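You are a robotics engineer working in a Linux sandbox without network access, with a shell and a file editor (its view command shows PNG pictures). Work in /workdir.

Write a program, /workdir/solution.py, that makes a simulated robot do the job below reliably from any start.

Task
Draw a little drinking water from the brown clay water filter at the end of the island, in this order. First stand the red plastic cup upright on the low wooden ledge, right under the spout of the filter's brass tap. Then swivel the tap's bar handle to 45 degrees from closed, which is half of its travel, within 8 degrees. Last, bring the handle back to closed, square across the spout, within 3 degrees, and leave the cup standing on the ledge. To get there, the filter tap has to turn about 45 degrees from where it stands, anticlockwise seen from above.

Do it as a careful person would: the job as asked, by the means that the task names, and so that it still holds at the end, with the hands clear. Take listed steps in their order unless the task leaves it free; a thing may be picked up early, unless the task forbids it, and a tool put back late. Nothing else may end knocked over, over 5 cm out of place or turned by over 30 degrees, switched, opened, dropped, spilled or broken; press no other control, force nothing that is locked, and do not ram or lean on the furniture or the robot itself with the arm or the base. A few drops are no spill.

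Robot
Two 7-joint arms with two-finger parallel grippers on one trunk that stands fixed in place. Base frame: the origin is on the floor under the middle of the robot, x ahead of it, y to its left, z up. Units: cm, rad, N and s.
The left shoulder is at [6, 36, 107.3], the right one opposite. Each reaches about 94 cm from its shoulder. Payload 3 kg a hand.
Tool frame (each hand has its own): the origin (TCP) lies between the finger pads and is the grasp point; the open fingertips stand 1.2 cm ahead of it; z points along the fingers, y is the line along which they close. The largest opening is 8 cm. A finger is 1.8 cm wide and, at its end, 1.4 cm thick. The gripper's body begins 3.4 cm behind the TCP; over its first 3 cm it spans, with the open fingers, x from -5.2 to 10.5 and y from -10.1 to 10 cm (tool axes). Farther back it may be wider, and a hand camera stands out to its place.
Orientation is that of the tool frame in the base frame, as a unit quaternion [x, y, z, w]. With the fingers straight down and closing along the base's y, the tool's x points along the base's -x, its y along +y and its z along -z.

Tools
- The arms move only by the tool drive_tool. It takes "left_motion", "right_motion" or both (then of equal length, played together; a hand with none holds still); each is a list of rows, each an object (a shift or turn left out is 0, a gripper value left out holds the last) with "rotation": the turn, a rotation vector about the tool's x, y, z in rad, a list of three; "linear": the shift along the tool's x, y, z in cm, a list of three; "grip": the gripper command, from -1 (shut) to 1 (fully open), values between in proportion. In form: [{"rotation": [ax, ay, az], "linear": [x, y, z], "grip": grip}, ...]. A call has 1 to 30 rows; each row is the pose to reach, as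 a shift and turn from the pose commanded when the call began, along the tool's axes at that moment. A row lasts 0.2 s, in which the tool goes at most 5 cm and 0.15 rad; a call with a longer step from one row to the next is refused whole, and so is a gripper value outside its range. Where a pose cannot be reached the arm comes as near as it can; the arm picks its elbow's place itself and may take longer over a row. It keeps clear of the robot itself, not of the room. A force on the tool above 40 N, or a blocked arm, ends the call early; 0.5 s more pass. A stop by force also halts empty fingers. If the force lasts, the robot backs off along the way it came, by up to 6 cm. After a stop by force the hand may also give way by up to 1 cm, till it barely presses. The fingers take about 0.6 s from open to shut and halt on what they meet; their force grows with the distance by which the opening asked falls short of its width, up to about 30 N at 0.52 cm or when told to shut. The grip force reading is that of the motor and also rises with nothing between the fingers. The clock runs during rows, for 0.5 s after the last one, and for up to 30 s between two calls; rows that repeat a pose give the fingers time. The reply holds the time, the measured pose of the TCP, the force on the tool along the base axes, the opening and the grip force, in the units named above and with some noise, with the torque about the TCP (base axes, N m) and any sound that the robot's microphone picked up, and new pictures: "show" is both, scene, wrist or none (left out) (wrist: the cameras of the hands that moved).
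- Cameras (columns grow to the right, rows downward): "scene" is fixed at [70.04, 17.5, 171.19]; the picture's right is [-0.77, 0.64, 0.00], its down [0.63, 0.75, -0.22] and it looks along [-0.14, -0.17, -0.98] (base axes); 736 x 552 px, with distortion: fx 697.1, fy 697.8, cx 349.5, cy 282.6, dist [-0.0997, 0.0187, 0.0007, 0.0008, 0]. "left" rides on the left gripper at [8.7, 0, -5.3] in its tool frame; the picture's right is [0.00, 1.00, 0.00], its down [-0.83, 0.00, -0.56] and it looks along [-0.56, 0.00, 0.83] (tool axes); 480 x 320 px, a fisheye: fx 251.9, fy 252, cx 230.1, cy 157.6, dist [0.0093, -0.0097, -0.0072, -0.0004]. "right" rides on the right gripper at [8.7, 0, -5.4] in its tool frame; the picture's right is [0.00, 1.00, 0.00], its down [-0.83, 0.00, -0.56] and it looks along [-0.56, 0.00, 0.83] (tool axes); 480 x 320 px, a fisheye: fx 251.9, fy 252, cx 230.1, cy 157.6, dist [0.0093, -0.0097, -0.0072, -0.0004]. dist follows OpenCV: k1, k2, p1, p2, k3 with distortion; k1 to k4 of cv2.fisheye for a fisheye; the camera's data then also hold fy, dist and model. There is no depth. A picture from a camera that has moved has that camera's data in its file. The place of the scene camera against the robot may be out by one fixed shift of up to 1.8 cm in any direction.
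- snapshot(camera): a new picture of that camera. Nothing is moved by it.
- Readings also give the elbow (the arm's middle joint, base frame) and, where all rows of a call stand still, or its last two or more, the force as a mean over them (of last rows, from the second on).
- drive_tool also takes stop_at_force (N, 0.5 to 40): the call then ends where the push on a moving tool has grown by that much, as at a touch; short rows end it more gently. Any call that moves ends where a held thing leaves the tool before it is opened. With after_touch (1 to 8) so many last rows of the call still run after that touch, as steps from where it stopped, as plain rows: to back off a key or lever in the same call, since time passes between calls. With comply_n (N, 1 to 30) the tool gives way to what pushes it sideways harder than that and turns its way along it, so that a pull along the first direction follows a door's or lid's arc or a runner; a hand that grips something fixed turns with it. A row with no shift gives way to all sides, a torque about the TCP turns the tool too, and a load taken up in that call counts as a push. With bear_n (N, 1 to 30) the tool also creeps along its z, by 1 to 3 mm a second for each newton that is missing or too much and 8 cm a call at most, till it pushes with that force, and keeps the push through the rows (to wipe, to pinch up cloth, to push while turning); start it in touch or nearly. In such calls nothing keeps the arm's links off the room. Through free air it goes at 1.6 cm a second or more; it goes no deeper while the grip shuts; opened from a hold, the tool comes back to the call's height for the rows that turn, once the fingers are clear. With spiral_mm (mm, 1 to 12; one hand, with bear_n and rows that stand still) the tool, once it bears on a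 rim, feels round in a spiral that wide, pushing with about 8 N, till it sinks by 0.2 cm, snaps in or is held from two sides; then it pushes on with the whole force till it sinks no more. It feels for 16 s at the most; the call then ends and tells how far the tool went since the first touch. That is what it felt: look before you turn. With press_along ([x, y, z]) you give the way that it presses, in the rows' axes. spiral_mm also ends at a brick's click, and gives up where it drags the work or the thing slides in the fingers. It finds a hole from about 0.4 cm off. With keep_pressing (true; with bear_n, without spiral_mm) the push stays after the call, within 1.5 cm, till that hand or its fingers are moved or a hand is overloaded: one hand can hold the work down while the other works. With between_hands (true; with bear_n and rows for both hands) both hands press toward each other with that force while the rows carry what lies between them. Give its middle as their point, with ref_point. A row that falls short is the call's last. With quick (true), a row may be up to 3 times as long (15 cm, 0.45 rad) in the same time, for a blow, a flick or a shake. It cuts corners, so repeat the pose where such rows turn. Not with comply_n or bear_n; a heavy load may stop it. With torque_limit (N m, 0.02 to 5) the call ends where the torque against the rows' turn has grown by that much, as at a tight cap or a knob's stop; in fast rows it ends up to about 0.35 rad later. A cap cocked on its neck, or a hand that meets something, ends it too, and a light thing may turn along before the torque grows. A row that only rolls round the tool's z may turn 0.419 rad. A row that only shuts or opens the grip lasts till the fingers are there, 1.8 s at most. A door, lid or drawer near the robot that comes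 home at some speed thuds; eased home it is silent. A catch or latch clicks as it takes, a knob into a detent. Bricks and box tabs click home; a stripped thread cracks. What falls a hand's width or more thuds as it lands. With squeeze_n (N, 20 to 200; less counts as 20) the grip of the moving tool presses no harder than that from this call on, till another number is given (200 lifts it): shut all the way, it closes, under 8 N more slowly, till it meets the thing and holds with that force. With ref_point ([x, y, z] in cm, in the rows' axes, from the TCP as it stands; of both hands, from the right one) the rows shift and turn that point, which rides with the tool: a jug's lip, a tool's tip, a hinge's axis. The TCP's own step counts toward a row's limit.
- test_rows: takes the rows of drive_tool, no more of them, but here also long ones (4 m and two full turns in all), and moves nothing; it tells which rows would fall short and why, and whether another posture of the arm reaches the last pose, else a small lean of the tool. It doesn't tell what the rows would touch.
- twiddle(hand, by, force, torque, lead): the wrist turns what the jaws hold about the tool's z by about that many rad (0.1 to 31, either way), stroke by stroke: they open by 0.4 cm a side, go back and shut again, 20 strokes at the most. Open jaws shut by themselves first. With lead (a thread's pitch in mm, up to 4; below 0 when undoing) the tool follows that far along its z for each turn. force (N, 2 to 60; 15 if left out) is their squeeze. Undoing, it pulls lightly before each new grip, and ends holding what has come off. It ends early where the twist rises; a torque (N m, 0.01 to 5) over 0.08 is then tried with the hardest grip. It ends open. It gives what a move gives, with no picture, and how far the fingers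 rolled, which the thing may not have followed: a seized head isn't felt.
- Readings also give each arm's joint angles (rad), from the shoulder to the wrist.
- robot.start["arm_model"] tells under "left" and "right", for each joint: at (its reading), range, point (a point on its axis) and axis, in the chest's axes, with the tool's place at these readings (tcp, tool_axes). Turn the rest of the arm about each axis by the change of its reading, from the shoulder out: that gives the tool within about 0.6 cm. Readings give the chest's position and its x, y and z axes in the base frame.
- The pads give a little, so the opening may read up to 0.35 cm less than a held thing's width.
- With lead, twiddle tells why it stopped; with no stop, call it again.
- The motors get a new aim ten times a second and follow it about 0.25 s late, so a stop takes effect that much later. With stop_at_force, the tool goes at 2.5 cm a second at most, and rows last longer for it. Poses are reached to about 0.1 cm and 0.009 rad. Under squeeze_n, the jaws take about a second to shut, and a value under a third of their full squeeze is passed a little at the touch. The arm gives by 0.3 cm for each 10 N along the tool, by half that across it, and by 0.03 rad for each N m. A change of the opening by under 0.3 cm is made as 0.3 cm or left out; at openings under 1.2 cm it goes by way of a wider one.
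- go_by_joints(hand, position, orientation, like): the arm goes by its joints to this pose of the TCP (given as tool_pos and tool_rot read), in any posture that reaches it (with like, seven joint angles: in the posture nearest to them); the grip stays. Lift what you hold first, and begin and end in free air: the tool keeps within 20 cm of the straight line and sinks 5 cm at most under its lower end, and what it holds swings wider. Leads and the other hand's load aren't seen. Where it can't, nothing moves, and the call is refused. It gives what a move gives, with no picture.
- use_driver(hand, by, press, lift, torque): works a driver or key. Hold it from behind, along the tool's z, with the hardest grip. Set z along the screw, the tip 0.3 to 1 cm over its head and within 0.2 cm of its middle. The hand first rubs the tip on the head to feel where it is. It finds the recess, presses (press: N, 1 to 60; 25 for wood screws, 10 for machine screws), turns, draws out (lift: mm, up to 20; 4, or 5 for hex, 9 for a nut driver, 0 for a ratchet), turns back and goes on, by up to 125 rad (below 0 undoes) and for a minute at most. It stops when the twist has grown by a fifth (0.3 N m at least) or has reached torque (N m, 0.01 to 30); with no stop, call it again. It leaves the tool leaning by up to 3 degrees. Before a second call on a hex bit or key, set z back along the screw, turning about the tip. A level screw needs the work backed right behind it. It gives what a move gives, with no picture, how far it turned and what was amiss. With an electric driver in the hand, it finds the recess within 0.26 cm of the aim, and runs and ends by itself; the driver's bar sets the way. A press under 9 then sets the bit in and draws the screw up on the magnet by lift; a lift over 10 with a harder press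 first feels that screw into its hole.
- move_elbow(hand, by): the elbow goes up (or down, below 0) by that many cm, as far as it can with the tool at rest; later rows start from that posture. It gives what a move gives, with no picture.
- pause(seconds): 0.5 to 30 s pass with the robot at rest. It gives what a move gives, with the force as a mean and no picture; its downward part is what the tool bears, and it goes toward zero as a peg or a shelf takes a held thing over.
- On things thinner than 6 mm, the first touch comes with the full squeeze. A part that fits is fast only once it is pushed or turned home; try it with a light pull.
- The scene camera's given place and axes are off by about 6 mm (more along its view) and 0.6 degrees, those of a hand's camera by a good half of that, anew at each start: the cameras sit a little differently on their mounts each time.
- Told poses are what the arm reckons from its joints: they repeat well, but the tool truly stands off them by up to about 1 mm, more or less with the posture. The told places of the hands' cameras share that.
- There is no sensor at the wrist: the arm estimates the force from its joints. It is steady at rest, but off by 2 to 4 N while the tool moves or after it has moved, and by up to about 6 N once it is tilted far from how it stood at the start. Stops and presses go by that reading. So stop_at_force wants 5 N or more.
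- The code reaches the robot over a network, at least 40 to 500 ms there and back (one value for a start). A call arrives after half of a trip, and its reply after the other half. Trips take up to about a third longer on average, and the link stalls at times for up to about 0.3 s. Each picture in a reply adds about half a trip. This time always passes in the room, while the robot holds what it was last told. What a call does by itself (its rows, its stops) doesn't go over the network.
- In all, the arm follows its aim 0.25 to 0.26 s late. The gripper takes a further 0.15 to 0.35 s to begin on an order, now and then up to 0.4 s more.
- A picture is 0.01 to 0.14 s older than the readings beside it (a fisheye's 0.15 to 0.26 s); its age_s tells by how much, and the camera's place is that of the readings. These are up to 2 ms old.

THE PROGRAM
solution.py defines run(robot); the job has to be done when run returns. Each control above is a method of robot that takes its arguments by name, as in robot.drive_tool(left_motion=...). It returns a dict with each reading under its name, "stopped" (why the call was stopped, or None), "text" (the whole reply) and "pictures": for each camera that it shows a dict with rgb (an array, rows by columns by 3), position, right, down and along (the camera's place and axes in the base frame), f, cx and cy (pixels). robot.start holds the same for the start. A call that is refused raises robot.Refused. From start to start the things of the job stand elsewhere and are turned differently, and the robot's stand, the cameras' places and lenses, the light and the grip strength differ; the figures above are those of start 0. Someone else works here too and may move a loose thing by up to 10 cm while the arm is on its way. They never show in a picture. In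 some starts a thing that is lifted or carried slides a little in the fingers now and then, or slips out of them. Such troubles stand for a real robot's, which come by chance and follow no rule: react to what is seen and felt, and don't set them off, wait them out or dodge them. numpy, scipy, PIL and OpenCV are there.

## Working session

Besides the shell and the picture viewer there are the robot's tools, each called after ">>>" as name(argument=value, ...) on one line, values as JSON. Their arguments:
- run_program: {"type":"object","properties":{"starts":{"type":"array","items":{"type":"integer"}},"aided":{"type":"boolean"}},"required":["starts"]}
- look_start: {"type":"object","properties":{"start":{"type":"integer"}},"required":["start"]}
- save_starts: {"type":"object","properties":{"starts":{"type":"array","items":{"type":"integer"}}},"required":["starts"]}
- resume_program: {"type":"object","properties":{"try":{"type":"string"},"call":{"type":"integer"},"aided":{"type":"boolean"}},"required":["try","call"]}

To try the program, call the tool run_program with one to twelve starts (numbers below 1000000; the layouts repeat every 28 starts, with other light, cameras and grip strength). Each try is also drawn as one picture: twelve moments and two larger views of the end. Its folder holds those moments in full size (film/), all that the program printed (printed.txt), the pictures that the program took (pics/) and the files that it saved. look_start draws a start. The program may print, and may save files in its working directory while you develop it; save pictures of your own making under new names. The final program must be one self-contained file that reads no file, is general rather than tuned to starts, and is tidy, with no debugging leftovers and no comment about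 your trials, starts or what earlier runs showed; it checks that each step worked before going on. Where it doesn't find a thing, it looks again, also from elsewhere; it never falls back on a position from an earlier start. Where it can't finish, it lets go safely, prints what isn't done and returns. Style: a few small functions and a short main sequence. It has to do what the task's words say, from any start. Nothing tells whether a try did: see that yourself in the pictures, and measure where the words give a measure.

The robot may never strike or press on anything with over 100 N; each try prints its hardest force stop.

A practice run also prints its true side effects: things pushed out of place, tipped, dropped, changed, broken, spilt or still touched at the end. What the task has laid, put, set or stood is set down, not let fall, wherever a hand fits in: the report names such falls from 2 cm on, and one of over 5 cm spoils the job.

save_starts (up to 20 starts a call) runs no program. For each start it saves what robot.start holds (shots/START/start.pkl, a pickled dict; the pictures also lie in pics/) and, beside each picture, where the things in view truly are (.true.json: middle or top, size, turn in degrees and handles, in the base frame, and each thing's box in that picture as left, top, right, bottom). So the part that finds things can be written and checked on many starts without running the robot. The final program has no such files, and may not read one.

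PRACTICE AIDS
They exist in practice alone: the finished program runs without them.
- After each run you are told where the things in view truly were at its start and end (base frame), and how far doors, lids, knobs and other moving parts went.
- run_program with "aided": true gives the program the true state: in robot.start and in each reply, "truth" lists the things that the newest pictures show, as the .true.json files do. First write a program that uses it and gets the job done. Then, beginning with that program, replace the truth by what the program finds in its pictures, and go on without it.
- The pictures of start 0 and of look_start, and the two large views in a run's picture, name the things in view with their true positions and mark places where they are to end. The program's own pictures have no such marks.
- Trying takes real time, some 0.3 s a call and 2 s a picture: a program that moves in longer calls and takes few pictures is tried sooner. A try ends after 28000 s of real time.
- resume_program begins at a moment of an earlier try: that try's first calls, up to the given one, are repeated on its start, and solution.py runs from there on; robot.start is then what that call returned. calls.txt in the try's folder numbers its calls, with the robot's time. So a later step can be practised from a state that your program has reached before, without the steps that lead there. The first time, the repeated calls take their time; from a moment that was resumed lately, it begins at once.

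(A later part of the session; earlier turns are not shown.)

```bash
cd /workdir && for d in runs/026*; do echo $d; grep -E "fit cup_in_hand<lower|standing_cup<find_cup<check" $d/dev.txt | cut -c1-90; done; (cat final.py devtail.py; echo "KINDS={'58.6':'lift','58.8':'edge','58.2':'ledge','63.0':'hover','53.0':'shut'}"; cat faults.py) > solution.py
```

```text
runs/026_start1008
    fit cup_in_hand<lower_cup<set_cup (array([ -3.53,   0.07, -18.65]), np.float64(0.91431
    fit cup_in_hand<lower_cup<set_cup (array([ -3.48,   0.09, -19.22]), np.float64(0.91516
    fit cup_in_hand<lower_cup<set_cup (array([ -3.44,   0.08, -19.24]), np.float64(0.91595
    fit cup_in_hand<lower_cup<set_cup (array([ -3.46,   0.07, -19.24]), np.float64(0.91508
    fit cup_in_hand<lower_cup<set_cup (array([ -3.5 ,   0.08, -19.21]), np.float64(0.91730
    fit standing_cup<find_cup<check_cup (array([-3.87,  0.02]), np.float64(0.9775567638525
    fit standing_cup<find_cup<check_cup (array([-3.86,  0.  ]), np.float64(0.9765580183225
runs/026_start220
    fit cup_in_hand<lower_cup<set_cup (array([ -3.59,   0.12, -18.47]), np.float64(0.92199
    fit cup_in_hand<lower_cup<set_cup (array([ -3.57,   0.15, -19.75]), np.float64(0.92460
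    fit cup_in_hand<lower_cup<set_cup (array([ -3.57,   0.19, -19.79]), np.float64(0.92467
    fit cup_in_hand<lower_cup<set_cup (array([ -3.55,   0.17, -19.79]), np.float64(0.92605
    fit cup_in_hand<lower_cup<set_cup (array([ -3.54,   0.18, -19.82]), np.float64(0.92305
    fit standing_cup<find_cup<check_cup (array([-4.21,  0.76]), np.float64(0.9507560869205
    fit cup_in_hand<lower_cup<set_cup (array([ -3.58,   0.04, -18.58]), np.float64(0.96753
    fit cup_in_hand<lower_cup<set_cup (array([ -3.4 ,  -0.03, -21.16]), np.float64(0.96913
    fit standing_cup<find_cup<check_cup (array([-3.45, -0.13]), np.float64(0.9610224102882
    fit standing_cup<find_cup<check_cup (array([-3.47, -0.13]), np.float64(0.9621221395441
```

>>> run_program(starts=[0,1,3,4,6], aided=true)

```text
start 0: the program ran to its end; ended at 150 s after 98 calls; force stops 0; side effects: none; picture: runs/027_start0/film.png
truly, at the start (base frame, cm): plastic cup middle [78.5, 12.0, 96.3], turned -45.0 degrees; filter's cup ledge top [53.4, 1.8, 52.6], turned -45.0 degrees; filter tap middle [55.9, -0.7, 73.7], turned to 0.0 degrees (shut 0.0, open 90.0); filter lid middle [66.5, -11.3, 105.5], turned -45.0 degrees; filter's top pot middle [66.5, -11.3, 95.5], turned -45.0 degrees; ice shaver pusher middle [99.1, 19.2, 113.1], turned to -0.0 degrees (shut 0.0, open 115.0); ice shaver middle [99.7, 17.0, 104.0], turned -135.0 degrees
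truly, at the end (base frame, cm): plastic cup middle [53.6, 1.6, 57.4], turned -54.0 degrees; filter's cup ledge top [53.4, 1.8, 52.6], turned -45.0 degrees; filter tap middle [55.9, -0.7, 73.7], turned to 0.0 degrees (shut 0.0, open 90.0); filter's top pot middle [66.5, -11.3, 95.5], turned -45.0 degrees; filter lid middle [66.5, -11.3, 105.5], turned -45.0 degrees
truly, parts that move: filter tap turns from 0 (shut) to 90 (open) degrees: 0 at the start, 0 to 46.2 on the way, 0 at the end; ice shaver pusher turns from 0 (shut) to 115 (open) degrees: -0 at the start, -0 to -0 on the way, -0 at the end; ice shaver disc turns from 0 (shut) to 360 (open) degrees: 0 at the start, 0 to 0 on the way, 0 at the end; ice shaver wheel turns from 0 (shut) to 360 (open) degrees: 0 at the start, 0 to 0 on the way, 0 at the end
FAULT {'kind': 'lift'}
MISHAP ('the cup slid in the fingers',)
Done: the cup stands under the spout, and the tap was half open and is shut again.

start 1: the program ran to its end; ended at 161 s after 86 calls; force stops 0; side effects: none; picture: runs/027_start1/film.png
truly, at the start (base frame, cm): plastic cup middle [49.0, -52.0, 96.3], turned -90.0 degrees; filter's cup ledge top [24.0, -41.5, 52.6], turned -90.0 degrees; filter tap middle [24.0, -45.0, 73.7], turned to 0.0 degrees (shut 0.0, open 90.0); filter lid middle [24.0, -60.0, 105.5], turned -90.0 degrees; filter's top pot middle [24.0, -60.0, 95.5], turned -90.0 degrees; ice shaver disc middle [68.0, -61.5, 109.5], turned to 0.0 degrees (shut 0.0, open 360.0); ice shaver pusher middle [68.6, -61.5, 113.1], turned to -0.0 degrees (shut 0.0, open 115.0); ice shaver middle [67.5, -63.5, 104.0], turned 180.0 degrees
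truly, at the end (base frame, cm): plastic cup middle [24.3, -41.6, 57.4], turned -97.0 degrees; filter's cup ledge top [24.0, -41.5, 52.6], turned -90.0 degrees; filter tap middle [24.0, -45.0, 73.7], turned to 0.0 degrees (shut 0.0, open 90.0); filter's top pot middle [24.0, -60.0, 95.5], turned -90.0 degrees; filter lid middle [24.0, -60.0, 105.5], turned -90.0 degrees
truly, parts that move: filter tap turns from 0 (shut) to 90 (open) degrees: 0 at the start, 0 to 44 on the way, 0 at the end; ice shaver disc turns from 0 (shut) to 360 (open) degrees: 0 at the start, 0 to 0 on the way, 0 at the end; ice shaver pusher turns from 0 (shut) to 115 (open) degrees: -0 at the start, -0 to -0 on the way, -0 at the end; ice shaver wheel turns from 0 (shut) to 360 (open) degrees: 0 at the start, 0 to 0 on the way, 0 at the end
FAULT {'kind': 'edge'}
MISHAP ('forced slip',)
Done: the cup stands under the spout, and the tap was half open and is shut again.

start 3: the program ran to its end; ended at 169 s after 91 calls; force stops 0; side effects: none; picture: runs/027_start3/film.png
truly, at the start (base frame, cm): plastic cup middle [58.7, 14.8, 96.3], turned 45.0 degrees; filter's cup ledge top [68.9, -10.3, 52.6], turned 45.0 degrees; filter tap middle [71.4, -7.8, 73.7], turned to 0.0 degrees (shut 0.0, open 90.0); ice shaver pusher middle [51.5, 35.4, 113.1], turned to -0.0 degrees (shut 0.0, open 115.0); ice shaver disc middle [52.0, 35.0, 109.5], turned to 0.0 degrees (shut 0.0, open 360.0); ice shaver middle [53.7, 36.1, 104.0], turned -45.0 degrees; ice shaver wheel middle [46.6, 49.6, 112.2], turned to 0.0 degrees (shut 0.0, open 360.0); filter lid middle [82.0, 2.8, 105.5], turned 45.0 degrees; filter's top pot middle [82.0, 2.8, 95.5], turned 45.0 degrees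; plastic cup middle [67.5, 54.8, 96.3], turned 45.0 degrees
truly, at the end (base frame, cm): plastic cup middle [69.4, -9.9, 57.4], turned 40.0 degrees; filter's cup ledge top [68.9, -10.3, 52.6], turned 45.0 degrees; filter tap middle [71.4, -7.8, 73.7], turned to 0.0 degrees (shut 0.0, open 90.0); ice shaver pusher middle [51.5, 35.4, 113.1], turned to -0.0 degrees (shut 0.0, open 115.0); ice shaver wheel middle [46.6, 49.6, 112.2], turned to 0.0 degrees (shut 0.0, open 360.0); ice shaver disc middle [52.0, 35.0, 109.5], turned to 0.0 degrees (shut 0.0, open 360.0); filter's top pot middle [82.0, 2.8, 95.5], turned 45.0 degrees; ice shaver middle [53.7, 36.1, 104.0], turned -45.0 degrees; scale pan middle [50.9, 67.9, 112.7], turned 45.0 degrees; filter lid middle [82.0, 2.8, 105.5], turned 45.0 degrees
truly, parts that move: filter tap turns from 0 (shut) to 90 (open) degrees: 0 at the start, 0 to 44.6 on the way, 0 at the end; ice shaver pusher turns from 0 (shut) to 115 (open) degrees: -0 at the start, -0 to -0 on the way, -0 at the end; ice shaver disc turns from 0 (shut) to 360 (open) degrees: 0 at the start, 0 to 0 on the way, 0 at the end; ice shaver wheel turns from 0 (shut) to 360 (open) degrees: 0 at the start, 0 to 0 on the way, 0 at the end; market scale plate slides from -3 (shut) to 22 (open) mm: -0 at the start, -0 to -0 on the way, -0 at the end
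FAULT {'kind': 'ledge'}
MISHAP ('forced slip',)
MISHAP ('the cup is not between the fingers',)
Done: the cup stands under the spout, and the tap was half open and is shut again.

start 4: the program ran to its end; ended at 105 s after 67 calls; force stops 0; side effects: none; picture: runs/027_start4/film.png
truly, at the start (base frame, cm): plastic cup middle [71.4, 4.9, 96.3], turned -45.0 degrees; filter's cup ledge top [46.3, -5.3, 52.6], turned -45.0 degrees; filter tap middle [48.8, -7.8, 73.7], turned to 0.0 degrees (shut 0.0, open 90.0); filter lid middle [59.4, -18.4, 105.5], turned -45.0 degrees; filter's top pot middle [59.4, -18.4, 95.5], turned -45.0 degrees; ice shaver pusher middle [92.0, 12.1, 113.1], turned to -0.0 degrees (shut 0.0, open 115.0); ice shaver disc middle [91.6, 11.7, 109.5], turned to 0.0 degrees (shut 0.0, open 360.0); ice shaver middle [92.6, 9.9, 104.0], turned -135.0 degrees; ice shaver wheel middle [106.2, 17.1, 112.2], turned to 0.0 degrees (shut 0.0, open 360.0)
truly, at the end (base frame, cm): plastic cup middle [46.4, -5.2, 57.4], turned -49.0 degrees; filter's cup ledge top [46.3, -5.3, 52.6], turned -45.0 degrees; filter tap middle [48.8, -7.8, 73.7], turned to 0.0 degrees (shut 0.0, open 90.0); filter's top pot middle [59.4, -18.4, 95.5], turned -45.0 degrees; filter lid middle [59.4, -18.4, 105.5], turned -45.0 degrees
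truly, parts that move: filter tap turns from 0 (shut) to 90 (open) degrees: 0 at the start, 0 to 44.3 on the way, 0 at the end; ice shaver pusher turns from 0 (shut) to 115 (open) degrees: -0 at the start, -0 to -0 on the way, -0 at the end; ice shaver disc turns from 0 (shut) to 360 (open) degrees: 0 at the start, 0 to 0 on the way, 0 at the end; ice shaver wheel turns from 0 (shut) to 360 (open) degrees: 0 at the start, 0 to 0 on the way, 0 at the end
FAULT {'kind': 'hover'}
Done: the cup stands under the spout, and the tap was half open and is shut again.

start 6: the program ran to its end; ended at 116 s after 73 calls; force stops 0; side effects: none; picture: runs/027_start6/film.png
truly, at the start (base frame, cm): plastic cup middle [49.0, -52.0, 96.3], turned -90.0 degrees; filter's cup ledge top [24.0, -41.5, 52.6], turned -90.0 degrees; filter tap middle [24.0, -45.0, 73.7], turned to 0.0 degrees (shut 0.0, open 90.0); filter lid middle [24.0, -60.0, 105.5], turned -90.0 degrees; ice shaver pusher middle [68.6, -61.5, 113.1], turned to -0.0 degrees (shut 0.0, open 115.0); ice shaver disc middle [68.0, -61.5, 109.5], turned to 0.0 degrees (shut 0.0, open 360.0); filter's top pot middle [24.0, -60.0, 95.5], turned -90.0 degrees; ice shaver middle [67.5, -63.5, 104.0], turned 180.0 degrees; ice shaver wheel middle [82.1, -68.0, 112.2], turned to 0.0 degrees (shut 0.0, open 360.0)
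truly, at the end (base frame, cm): plastic cup middle [24.1, -41.5, 57.4], turned -100.0 degrees; filter's cup ledge top [24.0, -41.5, 52.6], turned -90.0 degrees; filter tap middle [24.0, -45.0, 73.7], turned to -0.0 degrees (shut 0.0, open 90.0); filter's top pot middle [24.0, -60.0, 95.5], turned -90.0 degrees; filter lid middle [24.0, -60.0, 105.5], turned -90.0 degrees
truly, parts that move: filter tap turns from 0 (shut) to 90 (open) degrees: 0 at the start, 0 to 44.3 on the way, -0 at the end; ice shaver pusher turns from 0 (shut) to 115 (open) degrees: -0 at the start, -0 to -0 on the way, -0 at the end; ice shaver disc turns from 0 (shut) to 360 (open) degrees: 0 at the start, 0 to 0 on the way, 0 at the end; ice shaver wheel turns from 0 (shut) to 360 (open) degrees: 0 at the start, 0 to 0 on the way, 0 at the end
FAULT {'kind': 'shut'}
Done: the cup stands under the spout, and the tap was half open and is shut again.
```

```bash
cd /workdir && cp final.py solution.py && python3 -m pyflakes solution.py 2>&1 | head; wc -l solution.py; grep -nE "open\(|pickle|truth|print\(" solution.py; awk 'length>120' solution.py | wc -l
```

```text
python3.13: No module named pyflakes
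545 solution.py
543:        print("Done: the cup stands under the spout, and the tap was half open and is shut again.")
545:        print(f"Not done: {'; '.join(name for _, name in steps)} ({trouble}).")
0
```

>>> run_program(starts=[5600,5601,5602,5603,5604,5605,5606,5607,5608,5609,5610,5611])

```text
start 5600: the program ran to its end; ended at 117 s after 67 calls; force stops 0; side effects: none; picture: runs/028_start5600/film.png
truly, at the start (base frame, cm): plastic cup middle [78.5, 12.0, 96.3], turned -45.0 degrees; filter's cup ledge top [53.4, 1.8, 52.6], turned -45.0 degrees; filter tap middle [55.9, -0.7, 73.7], turned to 0.0 degrees (shut 0.0, open 90.0); filter lid middle [66.5, -11.3, 105.5], turned -45.0 degrees; filter's top pot middle [66.5, -11.3, 95.5], turned -45.0 degrees
truly, at the end (base frame, cm): plastic cup middle [53.5, 1.7, 57.4], turned -54.0 degrees; filter's cup ledge top [53.4, 1.8, 52.6], turned -45.0 degrees; filter tap middle [55.9, -0.7, 73.7], turned to 0.0 degrees (shut 0.0, open 90.0); filter's top pot middle [66.5, -11.3, 95.5], turned -45.0 degrees; filter lid middle [66.5, -11.3, 105.5], turned -45.0 degrees
truly, parts that move: filter tap turns from 0 (shut) to 90 (open) degrees: 0 at the start, 0 to 45.7 on the way, 0 at the end; ice shaver pusher turns from 0 (shut) to 115 (open) degrees: -0 at the start, -0 to -0 on the way, -0 at the end; ice shaver disc turns from 0 (shut) to 360 (open) degrees: 0 at the start, 0 to 0 on the way, 0 at the end; ice shaver wheel turns from 0 (shut) to 360 (open) degrees: 0 at the start, 0 to 0 on the way, 0 at the end
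Done: the cup stands under the spout, and the tap was half open and is shut again.

start 5601: the program ran to its end; ended at 103 s after 65 calls; force stops 0; side effects: none; picture: runs/028_start5601/film.png
truly, at the start (base frame, cm): plastic cup middle [49.0, -52.0, 96.3], turned -90.0 degrees; filter's cup ledge top [24.0, -41.5, 52.6], turned -90.0 degrees; filter tap middle [24.0, -45.0, 73.7], turned to 0.0 degrees (shut 0.0, open 90.0); filter lid middle [24.0, -60.0, 105.5], turned -90.0 degrees; filter's top pot middle [24.0, -60.0, 95.5], turned -90.0 degrees; ice shaver disc middle [68.0, -61.5, 109.5], turned to 0.0 degrees (shut 0.0, open 360.0); ice shaver pusher middle [68.6, -61.5, 113.1], turned to -0.0 degrees (shut 0.0, open 115.0); ice shaver middle [67.5, -63.5, 104.0], turned 180.0 degrees
truly, at the end (base frame, cm): plastic cup middle [23.9, -41.6, 57.4], turned -102.0 degrees; filter's cup ledge top [24.0, -41.5, 52.6], turned -90.0 degrees; filter tap middle [24.0, -45.0, 73.7], turned to 0.0 degrees (shut 0.0, open 90.0); filter's top pot middle [24.0, -60.0, 95.5], turned -90.0 degrees; filter lid middle [24.0, -60.0, 105.5], turned -90.0 degrees
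truly, parts that move: filter tap turns from 0 (shut) to 90 (open) degrees: 0 at the start, 0 to 43.9 on the way, 0 at the end; ice shaver disc turns from 0 (shut) to 360 (open) degrees: 0 at the start, 0 to 0 on the way, 0 at the end; ice shaver pusher turns from 0 (shut) to 115 (open) degrees: -0 at the start, -0 to -0 on the way, -0 at the end; ice shaver wheel turns from 0 (shut) to 360 (open) degrees: 0 at the start, 0 to 0 on the way, 0 at the end
Done: the cup stands under the spout, and the tap was half open and is shut again.

start 5602: the program ran to its end; ended at 117 s after 67 calls; force stops 0; side effects: none; picture: runs/028_start5602/film.png
truly, at the start (base frame, cm): plastic cup middle [75.0, 1.4, 96.3], turned -45.0 degrees; filter's cup ledge top [49.9, -8.8, 52.6], turned -45.0 degrees; filter tap middle [52.3, -11.3, 73.7], turned to 0.0 degrees (shut 0.0, open 90.0); filter lid middle [62.9, -21.9, 105.5], turned -45.0 degrees; filter's top pot middle [62.9, -21.9, 95.5], turned -45.0 degrees; ice shaver pusher middle [95.5, 8.6, 113.1], turned to -0.0 degrees (shut 0.0, open 115.0); ice shaver disc middle [95.1, 8.1, 109.5], turned to 0.0 degrees (shut 0.0, open 360.0)
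truly, at the end (base frame, cm): plastic cup middle [50.0, -8.8, 57.4], turned -55.0 degrees; filter's cup ledge top [49.9, -8.8, 52.6], turned -45.0 degrees; filter tap middle [52.3, -11.3, 73.7], turned to 0.0 degrees (shut 0.0, open 90.0); filter's top pot middle [62.9, -21.9, 95.5], turned -45.0 degrees; filter lid middle [62.9, -21.9, 105.5], turned -45.0 degrees
truly, parts that move: filter tap turns from 0 (shut) to 90 (open) degrees: 0 at the start, 0 to 44.3 on the way, 0 at the end; ice shaver pusher turns from 0 (shut) to 115 (open) degrees: -0 at the start, -0 to -0 on the way, -0 at the end; ice shaver disc turns from 0 (shut) to 360 (open) degrees: 0 at the start, 0 to 0 on the way, 0 at the end; ice shaver wheel turns from 0 (shut) to 360 (open) degrees: 0 at the start, 0 to 0 on the way, 0 at the end
Done: the cup stands under the spout, and the tap was half open and is shut again.

start 5603: the program ran to its end; ended at 123 s after 69 calls; force stops 0; side effects: none; picture: runs/028_start5603/film.png
truly, at the start (base frame, cm): plastic cup middle [58.7, 14.8, 96.3], turned 45.0 degrees; filter's cup ledge top [68.9, -10.3, 52.6], turned 45.0 degrees; filter tap middle [71.4, -7.8, 73.7], turned to 0.0 degrees (shut 0.0, open 90.0); ice shaver pusher middle [51.5, 35.4, 113.1], turned to -0.0 degrees (shut 0.0, open 115.0); ice shaver disc middle [52.0, 35.0, 109.5], turned to 0.0 degrees (shut 0.0, open 360.0); ice shaver middle [53.7, 36.1, 104.0], turned -45.0 degrees; ice shaver wheel middle [46.6, 49.6, 112.2], turned to 0.0 degrees (shut 0.0, open 360.0); filter lid middle [82.0, 2.8, 105.5], turned 45.0 degrees; filter's top pot middle [82.0, 2.8, 95.5], turned 45.0 degrees; plastic cup middle [67.5, 54.8, 96.3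], turned 45.0 degrees
truly, at the end (base frame, cm): plastic cup middle [69.2, -10.1, 57.4], turned 35.0 degrees; filter's cup ledge top [68.9, -10.3, 52.6], turned 45.0 degrees; filter tap middle [71.4, -7.8, 73.7], turned to -0.0 degrees (shut 0.0, open 90.0); ice shaver pusher middle [51.5, 35.4, 113.1], turned to -0.0 degrees (shut 0.0, open 115.0); ice shaver wheel middle [46.6, 49.6, 112.2], turned to 0.0 degrees (shut 0.0, open 360.0); ice shaver disc middle [52.0, 35.0, 109.5], turned to 0.0 degrees (shut 0.0, open 360.0); filter's top pot middle [82.0, 2.8, 95.5], turned 45.0 degrees; ice shaver middle [53.7, 36.1, 104.0], turned -45.0 degrees; scale pan middle [50.9, 67.9, 112.7], turned 45.0 degrees; filter lid middle [82.0, 2.8, 105.5], turned 45.0 degrees
truly, parts that move: filter tap turns from 0 (shut) to 90 (open) degrees: 0 at the start, 0 to 44.7 on the way, -0 at the end; ice shaver pusher turns from 0 (shut) to 115 (open) degrees: -0 at the start, -0 to -0 on the way, -0 at the end; ice shaver disc turns from 0 (shut) to 360 (open) degrees: 0 at the start, 0 to 0 on the way, 0 at the end; ice shaver wheel turns from 0 (shut) to 360 (open) degrees: 0 at the start, 0 to 0 on the way, 0 at the end; market scale plate slides from -3 (shut) to 22 (open) mm: -0 at the start, -0 to -0 on the way, -0 at the end
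Done: the cup stands under the spout, and the tap was half open and is shut again.

start 5604: the program ran to its end; ended at 119 s after 65 calls; force stops 0; side effects: none; picture: runs/028_start5604/film.png
truly, at the start (base frame, cm): plastic cup middle [71.4, 4.9, 96.3], turned -45.0 degrees; filter's cup ledge top [46.3, -5.3, 52.6], turned -45.0 degrees; filter tap middle [48.8, -7.8, 73.7], turned to 0.0 degrees (shut 0.0, open 90.0); filter lid middle [59.4, -18.4, 105.5], turned -45.0 degrees; filter's top pot middle [59.4, -18.4, 95.5], turned -45.0 degrees; ice shaver pusher middle [92.0, 12.1, 113.1], turned to -0.0 degrees (shut 0.0, open 115.0); ice shaver disc middle [91.6, 11.7, 109.5], turned to 0.0 degrees (shut 0.0, open 360.0); ice shaver middle [92.6, 9.9, 104.0], turned -135.0 degrees
truly, at the end (base frame, cm): plastic cup middle [46.4, -5.4, 57.4], turned -55.0 degrees; filter's cup ledge top [46.3, -5.3, 52.6], turned -45.0 degrees; filter tap middle [48.8, -7.8, 73.7], turned to 0.0 degrees (shut 0.0, open 90.0); filter's top pot middle [59.4, -18.4, 95.5], turned -45.0 degrees; filter lid middle [59.4, -18.4, 105.5], turned -45.0 degrees
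truly, parts that move: filter tap turns from 0 (shut) to 90 (open) degrees: 0 at the start, 0 to 44.6 on the way, 0 at the end; ice shaver pusher turns from 0 (shut) to 115 (open) degrees: -0 at the start, -0 to -0 on the way, -0 at the end; ice shaver disc turns from 0 (shut) to 360 (open) degrees: 0 at the start, 0 to 0 on the way, 0 at the end; ice shaver wheel turns from 0 (shut) to 360 (open) degrees: 0 at the start, 0 to 0 on the way, 0 at the end
Done: the cup stands under the spout, and the tap was half open and is shut again.

start 5605: the program ran to its end; ended at 124 s after 67 calls; force stops 0; side effects: none; picture: runs/028_start5605/film.png
truly, at the start (base frame, cm): plastic cup middle [71.4, 12.0, 96.3], turned -45.0 degrees; filter's cup ledge top [46.3, 1.8, 52.6], turned -45.0 degrees; filter tap middle [48.8, -0.7, 73.7], turned to 0.0 degrees (shut 0.0, open 90.0); filter lid middle [59.4, -11.3, 105.5], turned -45.0 degrees; filter's top pot middle [59.4, -11.3, 95.5], turned -45.0 degrees; dry coconut middle [106.1, -18.3, 97.0], turned -45.0 degrees; ice shaver disc middle [91.6, 18.8, 109.5], turned to 0.0 degrees (shut 0.0, open 360.0); ice shaver pusher middle [92.0, 19.2, 113.1], turned to -0.0 degrees (shut 0.0, open 115.0)
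truly, at the end (base frame, cm): plastic cup middle [46.7, 1.8, 57.4], turned -47.0 degrees; filter's cup ledge top [46.3, 1.8, 52.6], turned -45.0 degrees; filter tap middle [48.8, -0.7, 73.7], turned to 0.0 degrees (shut 0.0, open 90.0); filter's top pot middle [59.4, -11.3, 95.5], turned -45.0 degrees; filter lid middle [59.4, -11.3, 105.5], turned -45.0 degrees
truly, parts that move: filter tap turns from 0 (shut) to 90 (open) degrees: 0 at the start, 0 to 45 on the way, 0 at the end; ice shaver disc turns from 0 (shut) to 360 (open) degrees: 0 at the start, 0 to 0 on the way, 0 at the end; ice shaver pusher turns from 0 (shut) to 115 (open) degrees: -0 at the start, -0 to -0 on the way, -0 at the end; ice shaver wheel turns from 0 (shut) to 360 (open) degrees: 0 at the start, 0 to 0 on the way, 0 at the end
Done: the cup stands under the spout, and the tap was half open and is shut again.

start 5606: the program ran to its end; ended at 147 s after 88 calls; force stops 0; side effects: none; picture: runs/028_start5606/film.png
truly, at the start (base frame, cm): plastic cup middle [49.0, -52.0, 96.3], turned -90.0 degrees; filter's cup ledge top [24.0, -41.5, 52.6], turned -90.0 degrees; filter tap middle [24.0, -45.0, 73.7], turned to 0.0 degrees (shut 0.0, open 90.0); filter lid middle [24.0, -60.0, 105.5], turned -90.0 degrees; filter's top pot middle [24.0, -60.0, 95.5], turned -90.0 degrees; ice shaver pusher middle [68.6, -61.5, 113.1], turned to -0.0 degrees (shut 0.0, open 115.0); ice shaver disc middle [68.0, -61.5, 109.5], turned to 0.0 degrees (shut 0.0, open 360.0); ice shaver middle [67.5, -63.5, 104.0], turned 180.0 degrees
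truly, at the end (base frame, cm): plastic cup middle [23.9, -41.5, 57.4], turned -112.0 degrees; filter's cup ledge top [24.0, -41.5, 52.6], turned -90.0 degrees; filter tap middle [24.0, -45.0, 73.7], turned to 0.0 degrees (shut 0.0, open 90.0); filter's top pot middle [24.0, -60.0, 95.5], turned -90.0 degrees; filter lid middle [24.0, -60.0, 105.5], turned -90.0 degrees
truly, parts that move: filter tap turns from 0 (shut) to 90 (open) degrees: 0 at the start, 0 to 44.4 on the way, 0 at the end; ice shaver pusher turns from 0 (shut) to 115 (open) degrees: -0 at the start, -0 to -0 on the way, -0 at the end; ice shaver disc turns from 0 (shut) to 360 (open) degrees: 0 at the start, 0 to 0 on the way, 0 at the end; ice shaver wheel turns from 0 (shut) to 360 (open) degrees: 0 at the start, 0 to 0 on the way, 0 at the end
Done: the cup stands under the spout, and the tap was half open and is shut again.

start 5607: the program ran to its end; ended at 107 s after 69 calls; force stops 0; side effects: none; picture: runs/028_start5607/film.png
truly, at the start (base frame, cm): plastic cup middle [78.5, 4.9, 96.3], turned -45.0 degrees; filter's cup ledge top [53.4, -5.3, 52.6], turned -45.0 degrees; filter tap middle [55.9, -7.8, 73.7], turned to 0.0 degrees (shut 0.0, open 90.0); filter lid middle [66.5, -18.4, 105.5], turned -45.0 degrees; filter's top pot middle [66.5, -18.4, 95.5], turned -45.0 degrees
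truly, at the end (base frame, cm): plastic cup middle [53.7, -5.6, 57.4], turned -55.0 degrees; filter's cup ledge top [53.4, -5.3, 52.6], turned -45.0 degrees; filter tap middle [55.9, -7.8, 73.7], turned to 0.0 degrees (shut 0.0, open 90.0); filter's top pot middle [66.5, -18.4, 95.5], turned -45.0 degrees; filter lid middle [66.5, -18.4, 105.5], turned -45.0 degrees
truly, parts that move: filter tap turns from 0 (shut) to 90 (open) degrees: 0 at the start, 0 to 44.9 on the way, 0 at the end; ice shaver pusher turns from 0 (shut) to 115 (open) degrees: -0 at the start, -0 to -0 on the way, -0 at the end; ice shaver disc turns from 0 (shut) to 360 (open) degrees: 0 at the start, 0 to 0 on the way, 0 at the end; ice shaver wheel turns from 0 (shut) to 360 (open) degrees: 0 at the start, 0 to 0 on the way, 0 at the end
Done: the cup stands under the spout, and the tap was half open and is shut again.

start 5608: the program ran to its end; ended at 120 s after 69 calls; force stops 0; side effects: none; picture: runs/028_start5608/film.png
truly, at the start (base frame, cm): plastic cup middle [71.4, 5.0, 96.3], turned -45.0 degrees; filter's cup ledge top [46.3, -5.3, 52.6], turned -45.0 degrees; filter tap middle [48.8, -7.8, 73.7], turned to 0.0 degrees (shut 0.0, open 90.0); filter lid middle [59.4, -18.4, 105.5], turned -45.0 degrees; filter's top pot middle [59.4, -18.4, 95.5], turned -45.0 degrees; ice shaver pusher middle [92.0, 12.1, 113.1], turned to -0.0 degrees (shut 0.0, open 115.0); ice shaver disc middle [91.6, 11.7, 109.5], turned to 0.0 degrees (shut 0.0, open 360.0); ice shaver middle [92.6, 9.9, 104.0], turned -135.0 degrees; ice shaver wheel middle [106.2, 17.1, 112.2], turned to 0.0 degrees (shut 0.0, open 360.0)
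truly, at the end (base frame, cm): plastic cup middle [46.4, -5.3, 57.4], turned -53.0 degrees; filter's cup ledge top [46.3, -5.3, 52.6], turned -45.0 degrees; filter tap middle [48.8, -7.8, 73.7], turned to 0.0 degrees (shut 0.0, open 90.0); filter's top pot middle [59.4, -18.4, 95.5], turned -45.0 degrees; filter lid middle [59.4, -18.4, 105.5], turned -45.0 degrees
truly, parts that move: filter tap turns from 0 (shut) to 90 (open) degrees: 0 at the start, 0 to 46.1 on the way, 0 at the end; ice shaver pusher turns from 0 (shut) to 115 (open) degrees: -0 at the start, -0 to -0 on the way, -0 at the end; ice shaver disc turns from 0 (shut) to 360 (open) degrees: 0 at the start, 0 to 0 on the way, 0 at the end; ice shaver wheel turns from 0 (shut) to 360 (open) degrees: 0 at the start, 0 to 0 on the way, 0 at the end
Done: the cup stands under the spout, and the tap was half open and is shut again.

start 5609: the program ran to its end; ended at 130 s after 65 calls; force stops 0; side effects: none; picture: runs/028_start5609/film.png
truly, at the start (base frame, cm): plastic cup middle [49.0, -52.0, 96.3], turned -90.0 degrees; filter's cup ledge top [24.0, -41.5, 52.6], turned -90.0 degrees; filter tap middle [24.0, -45.0, 73.7], turned to 0.0 degrees (shut 0.0, open 90.0); filter lid middle [24.0, -60.0, 105.5], turned -90.0 degrees; filter's top pot middle [24.0, -60.0, 95.5], turned -90.0 degrees; ice shaver pusher middle [68.6, -61.5, 113.1], turned to -0.0 degrees (shut 0.0, open 115.0); ice shaver disc middle [68.0, -61.5, 109.5], turned to 0.0 degrees (shut 0.0, open 360.0); ice shaver middle [67.5, -63.5, 104.0], turned 180.0 degrees
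truly, at the end (base frame, cm): plastic cup middle [24.1, -41.5, 57.4], turned -104.0 degrees; filter's cup ledge top [24.0, -41.5, 52.6], turned -90.0 degrees; filter tap middle [24.0, -45.0, 73.7], turned to -0.0 degrees (shut 0.0, open 90.0); filter's top pot middle [24.0, -60.0, 95.5], turned -90.0 degrees; filter lid middle [24.0, -60.0, 105.5], turned -90.0 degrees
truly, parts that move: filter tap turns from 0 (shut) to 90 (open) degrees: 0 at the start, 0 to 44.4 on the way, -0 at the end; ice shaver pusher turns from 0 (shut) to 115 (open) degrees: -0 at the start, -0 to -0 on the way, -0 at the end; ice shaver disc turns from 0 (shut) to 360 (open) degrees: 0 at the start, 0 to 0 on the way, 0 at the end; ice shaver wheel turns from 0 (shut) to 360 (open) degrees: 0 at the start, 0 to 0 on the way, 0 at the end
Done: the cup stands under the spout, and the tap was half open and is shut again.

start 5610: the program ran to its end; ended at 133 s after 65 calls; force stops 0; side effects: none; picture: runs/028_start5610/film.png
truly, at the start (base frame, cm): plastic cup middle [49.0, -52.0, 96.3], turned -90.0 degrees; filter's cup ledge top [24.0, -41.5, 52.6], turned -90.0 degrees; filter tap middle [24.0, -45.0, 73.7], turned to 0.0 degrees (shut 0.0, open 90.0); filter lid middle [24.0, -60.0, 105.5], turned -90.0 degrees; filter's top pot middle [24.0, -60.0, 95.5], turned -90.0 degrees; ice shaver disc middle [68.0, -61.5, 109.5], turned to 0.0 degrees (shut 0.0, open 360.0); ice shaver pusher middle [68.6, -61.5, 113.1], turned to -0.0 degrees (shut 0.0, open 115.0); ice shaver middle [67.5, -63.5, 104.0], turned 180.0 degrees
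truly, at the end (base frame, cm): plastic cup middle [24.0, -41.5, 57.4], turned -100.0 degrees; filter's cup ledge top [24.0, -41.5, 52.6], turned -90.0 degrees; filter tap middle [24.0, -45.0, 73.7], turned to 0.0 degrees (shut 0.0, open 90.0); filter's top pot middle [24.0, -60.0, 95.5], turned -90.0 degrees; filter lid middle [24.0, -60.0, 105.5], turned -90.0 degrees
truly, parts that move: filter tap turns from 0 (shut) to 90 (open) degrees: 0 at the start, 0 to 43.9 on the way, 0 at the end; ice shaver disc turns from 0 (shut) to 360 (open) degrees: 0 at the start, 0 to 0 on the way, 0 at the end; ice shaver pusher turns from 0 (shut) to 115 (open) degrees: -0 at the start, -0 to -0 on the way, -0 at the end; ice shaver wheel turns from 0 (shut) to 360 (open) degrees: 0 at the start, 0 to 0 on the way, 0 at the end
Done: the cup stands under the spout, and the tap was half open and is shut again.

start 5611: the program ran to its end; ended at 122 s after 65 calls; force stops 0; side effects: none; picture: runs/028_start5611/film.png
truly, at the start (base frame, cm): plastic cup middle [75.0, 1.4, 96.3], turned -45.0 degrees; filter's cup ledge top [49.9, -8.8, 52.6], turned -45.0 degrees; filter tap middle [52.3, -11.3, 73.7], turned to 0.0 degrees (shut 0.0, open 90.0); filter lid middle [62.9, -21.9, 105.5], turned -45.0 degrees; filter's top pot middle [62.9, -21.9, 95.5], turned -45.0 degrees; ice shaver pusher middle [95.5, 8.6, 113.1], turned to -0.0 degrees (shut 0.0, open 115.0); ice shaver disc middle [95.1, 8.1, 109.5], turned to 0.0 degrees (shut 0.0, open 360.0); ice shaver middle [96.2, 6.4, 104.0], turned -135.0 degrees
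truly, at the end (base frame, cm): plastic cup middle [50.1, -8.9, 57.4], turned -62.0 degrees; filter's cup ledge top [49.9, -8.8, 52.6], turned -45.0 degrees; filter tap middle [52.3, -11.3, 73.7], turned to 0.0 degrees (shut 0.0, open 90.0); filter's top pot middle [62.9, -21.9, 95.5], turned -45.0 degrees; filter lid middle [62.9, -21.9, 105.5], turned -45.0 degrees
truly, parts that move: filter tap turns from 0 (shut) to 90 (open) degrees: 0 at the start, 0 to 44.9 on the way, 0 at the end; ice shaver pusher turns from 0 (shut) to 115 (open) degrees: -0 at the start, -0 to -0 on the way, -0 at the end; ice shaver disc turns from 0 (shut) to 360 (open) degrees: 0 at the start, 0 to 0 on the way, 0 at the end; ice shaver wheel turns from 0 (shut) to 360 (open) degrees: 0 at the start, 0 to 0 on the way, 0 at the end
Done: the cup stands under the spout, and the tap was half open and is shut again.
```

```bash
cd /workdir && cmp final.py solution.py && echo same && ls runs | tail -15 && ls runs/028_start5606 && cat runs/028_start5606/printed.txt && cut -c1-200 runs/028_start5606/calls.txt
```

```text
same
027_start3
027_start4
027_start6
028_start5600
028_start5601
028_start5602
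028_start5603
028_start5604
028_start5605
028_start5606
028_start5607
028_start5608
028_start5609
028_start5610
028_start5611
calls.txt
film
film.png
pics
printed.txt
solution.py
Done: the cup stands under the spout, and the tap was half open and is shut again.
1 1.6 s drive_tool
2 2.8 s drive_tool
3 5.2 s go_by_joints
4 7.4 s go_by_joints
5 7.5 s snapshot
6 8.5 s drive_tool
7 9.9 s drive_tool
8 12.6 s go_by_joints
9 13.4 s drive_tool
10 16.5 s drive_tool
11 17.3 s drive_tool
12 19.2 s drive_tool
13 20.0 s drive_tool
14 21.7 s drive_tool
15 22.6 s drive_tool
16 23.7 s drive_tool
17 25.3 s drive_tool
18 26.1 s drive_tool
19 29.3 s drive_tool
20 30.1 s drive_tool
21 31.2 s drive_tool
22 32.2 s drive_tool
23 33.0 s drive_tool
24 34.2 s drive_tool
25 35.1 s drive_tool
26 36.1 s drive_tool
27 36.9 s drive_tool
28 37.9 s drive_tool
29 40.7 s drive_tool
30 41.6 s drive_tool
31 43.9 s drive_tool
32 45.1 s drive_tool
33 46.0 s drive_tool
34 47.1 s drive_tool
35 48.7 s drive_tool
36 49.5 s drive_tool
37 50.9 s drive_tool
38 57.5 s drive_tool
39 58.6 s drive_tool
40 61.6 s drive_tool
41 62.4 s drive_tool
42 65.6 s drive_tool
43 66.5 s drive_tool
44 67.5 s drive_tool
45 68.5 s drive_tool
46 69.3 s drive_tool
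47 70.5 s drive_tool
48 71.4 s drive_tool
49 72.4 s drive_tool
50 73.2 s drive_tool
51 75.0 s drive_tool
52 78.0 s drive_tool
53 79.6 s drive_tool
54 81.9 s drive_tool
55 83.1 s drive_tool
56 84.0 s drive_tool
57 90.7 s drive_tool
58 94.4 s drive_tool
59 95.2 s drive_tool
60 97.6 s drive_tool
61 98.5 s drive_tool
62 101.8 s drive_tool
63 102.7 s drive_tool
64 106.6 s drive_tool
65 107.4 s drive_tool
66 108.8 s drive_tool
67 112.8 s drive_tool
68 114.7 s drive_tool
69 115.5 s drive_tool
70 117.0 s drive_tool
71 119.5 s drive_tool
72 120.3 s drive_tool
73 121.7 s drive_tool
74 124.0 s drive_tool
75 126.0 s drive_tool
76 126.8 s drive_tool
77 128.4 s drive_tool
78 129.2 s drive_tool
79 130.4 s drive_tool
80 131.2 s drive_tool
81 133.0 s pause
82 135.9 s drive_tool
83 139.5 s drive_tool
84 141.7 s drive_tool
85 142.6 s drive_tool
86 144.3 s drive_tool
87 145.8 s drive_tool
88 146.6 s drive_tool
```

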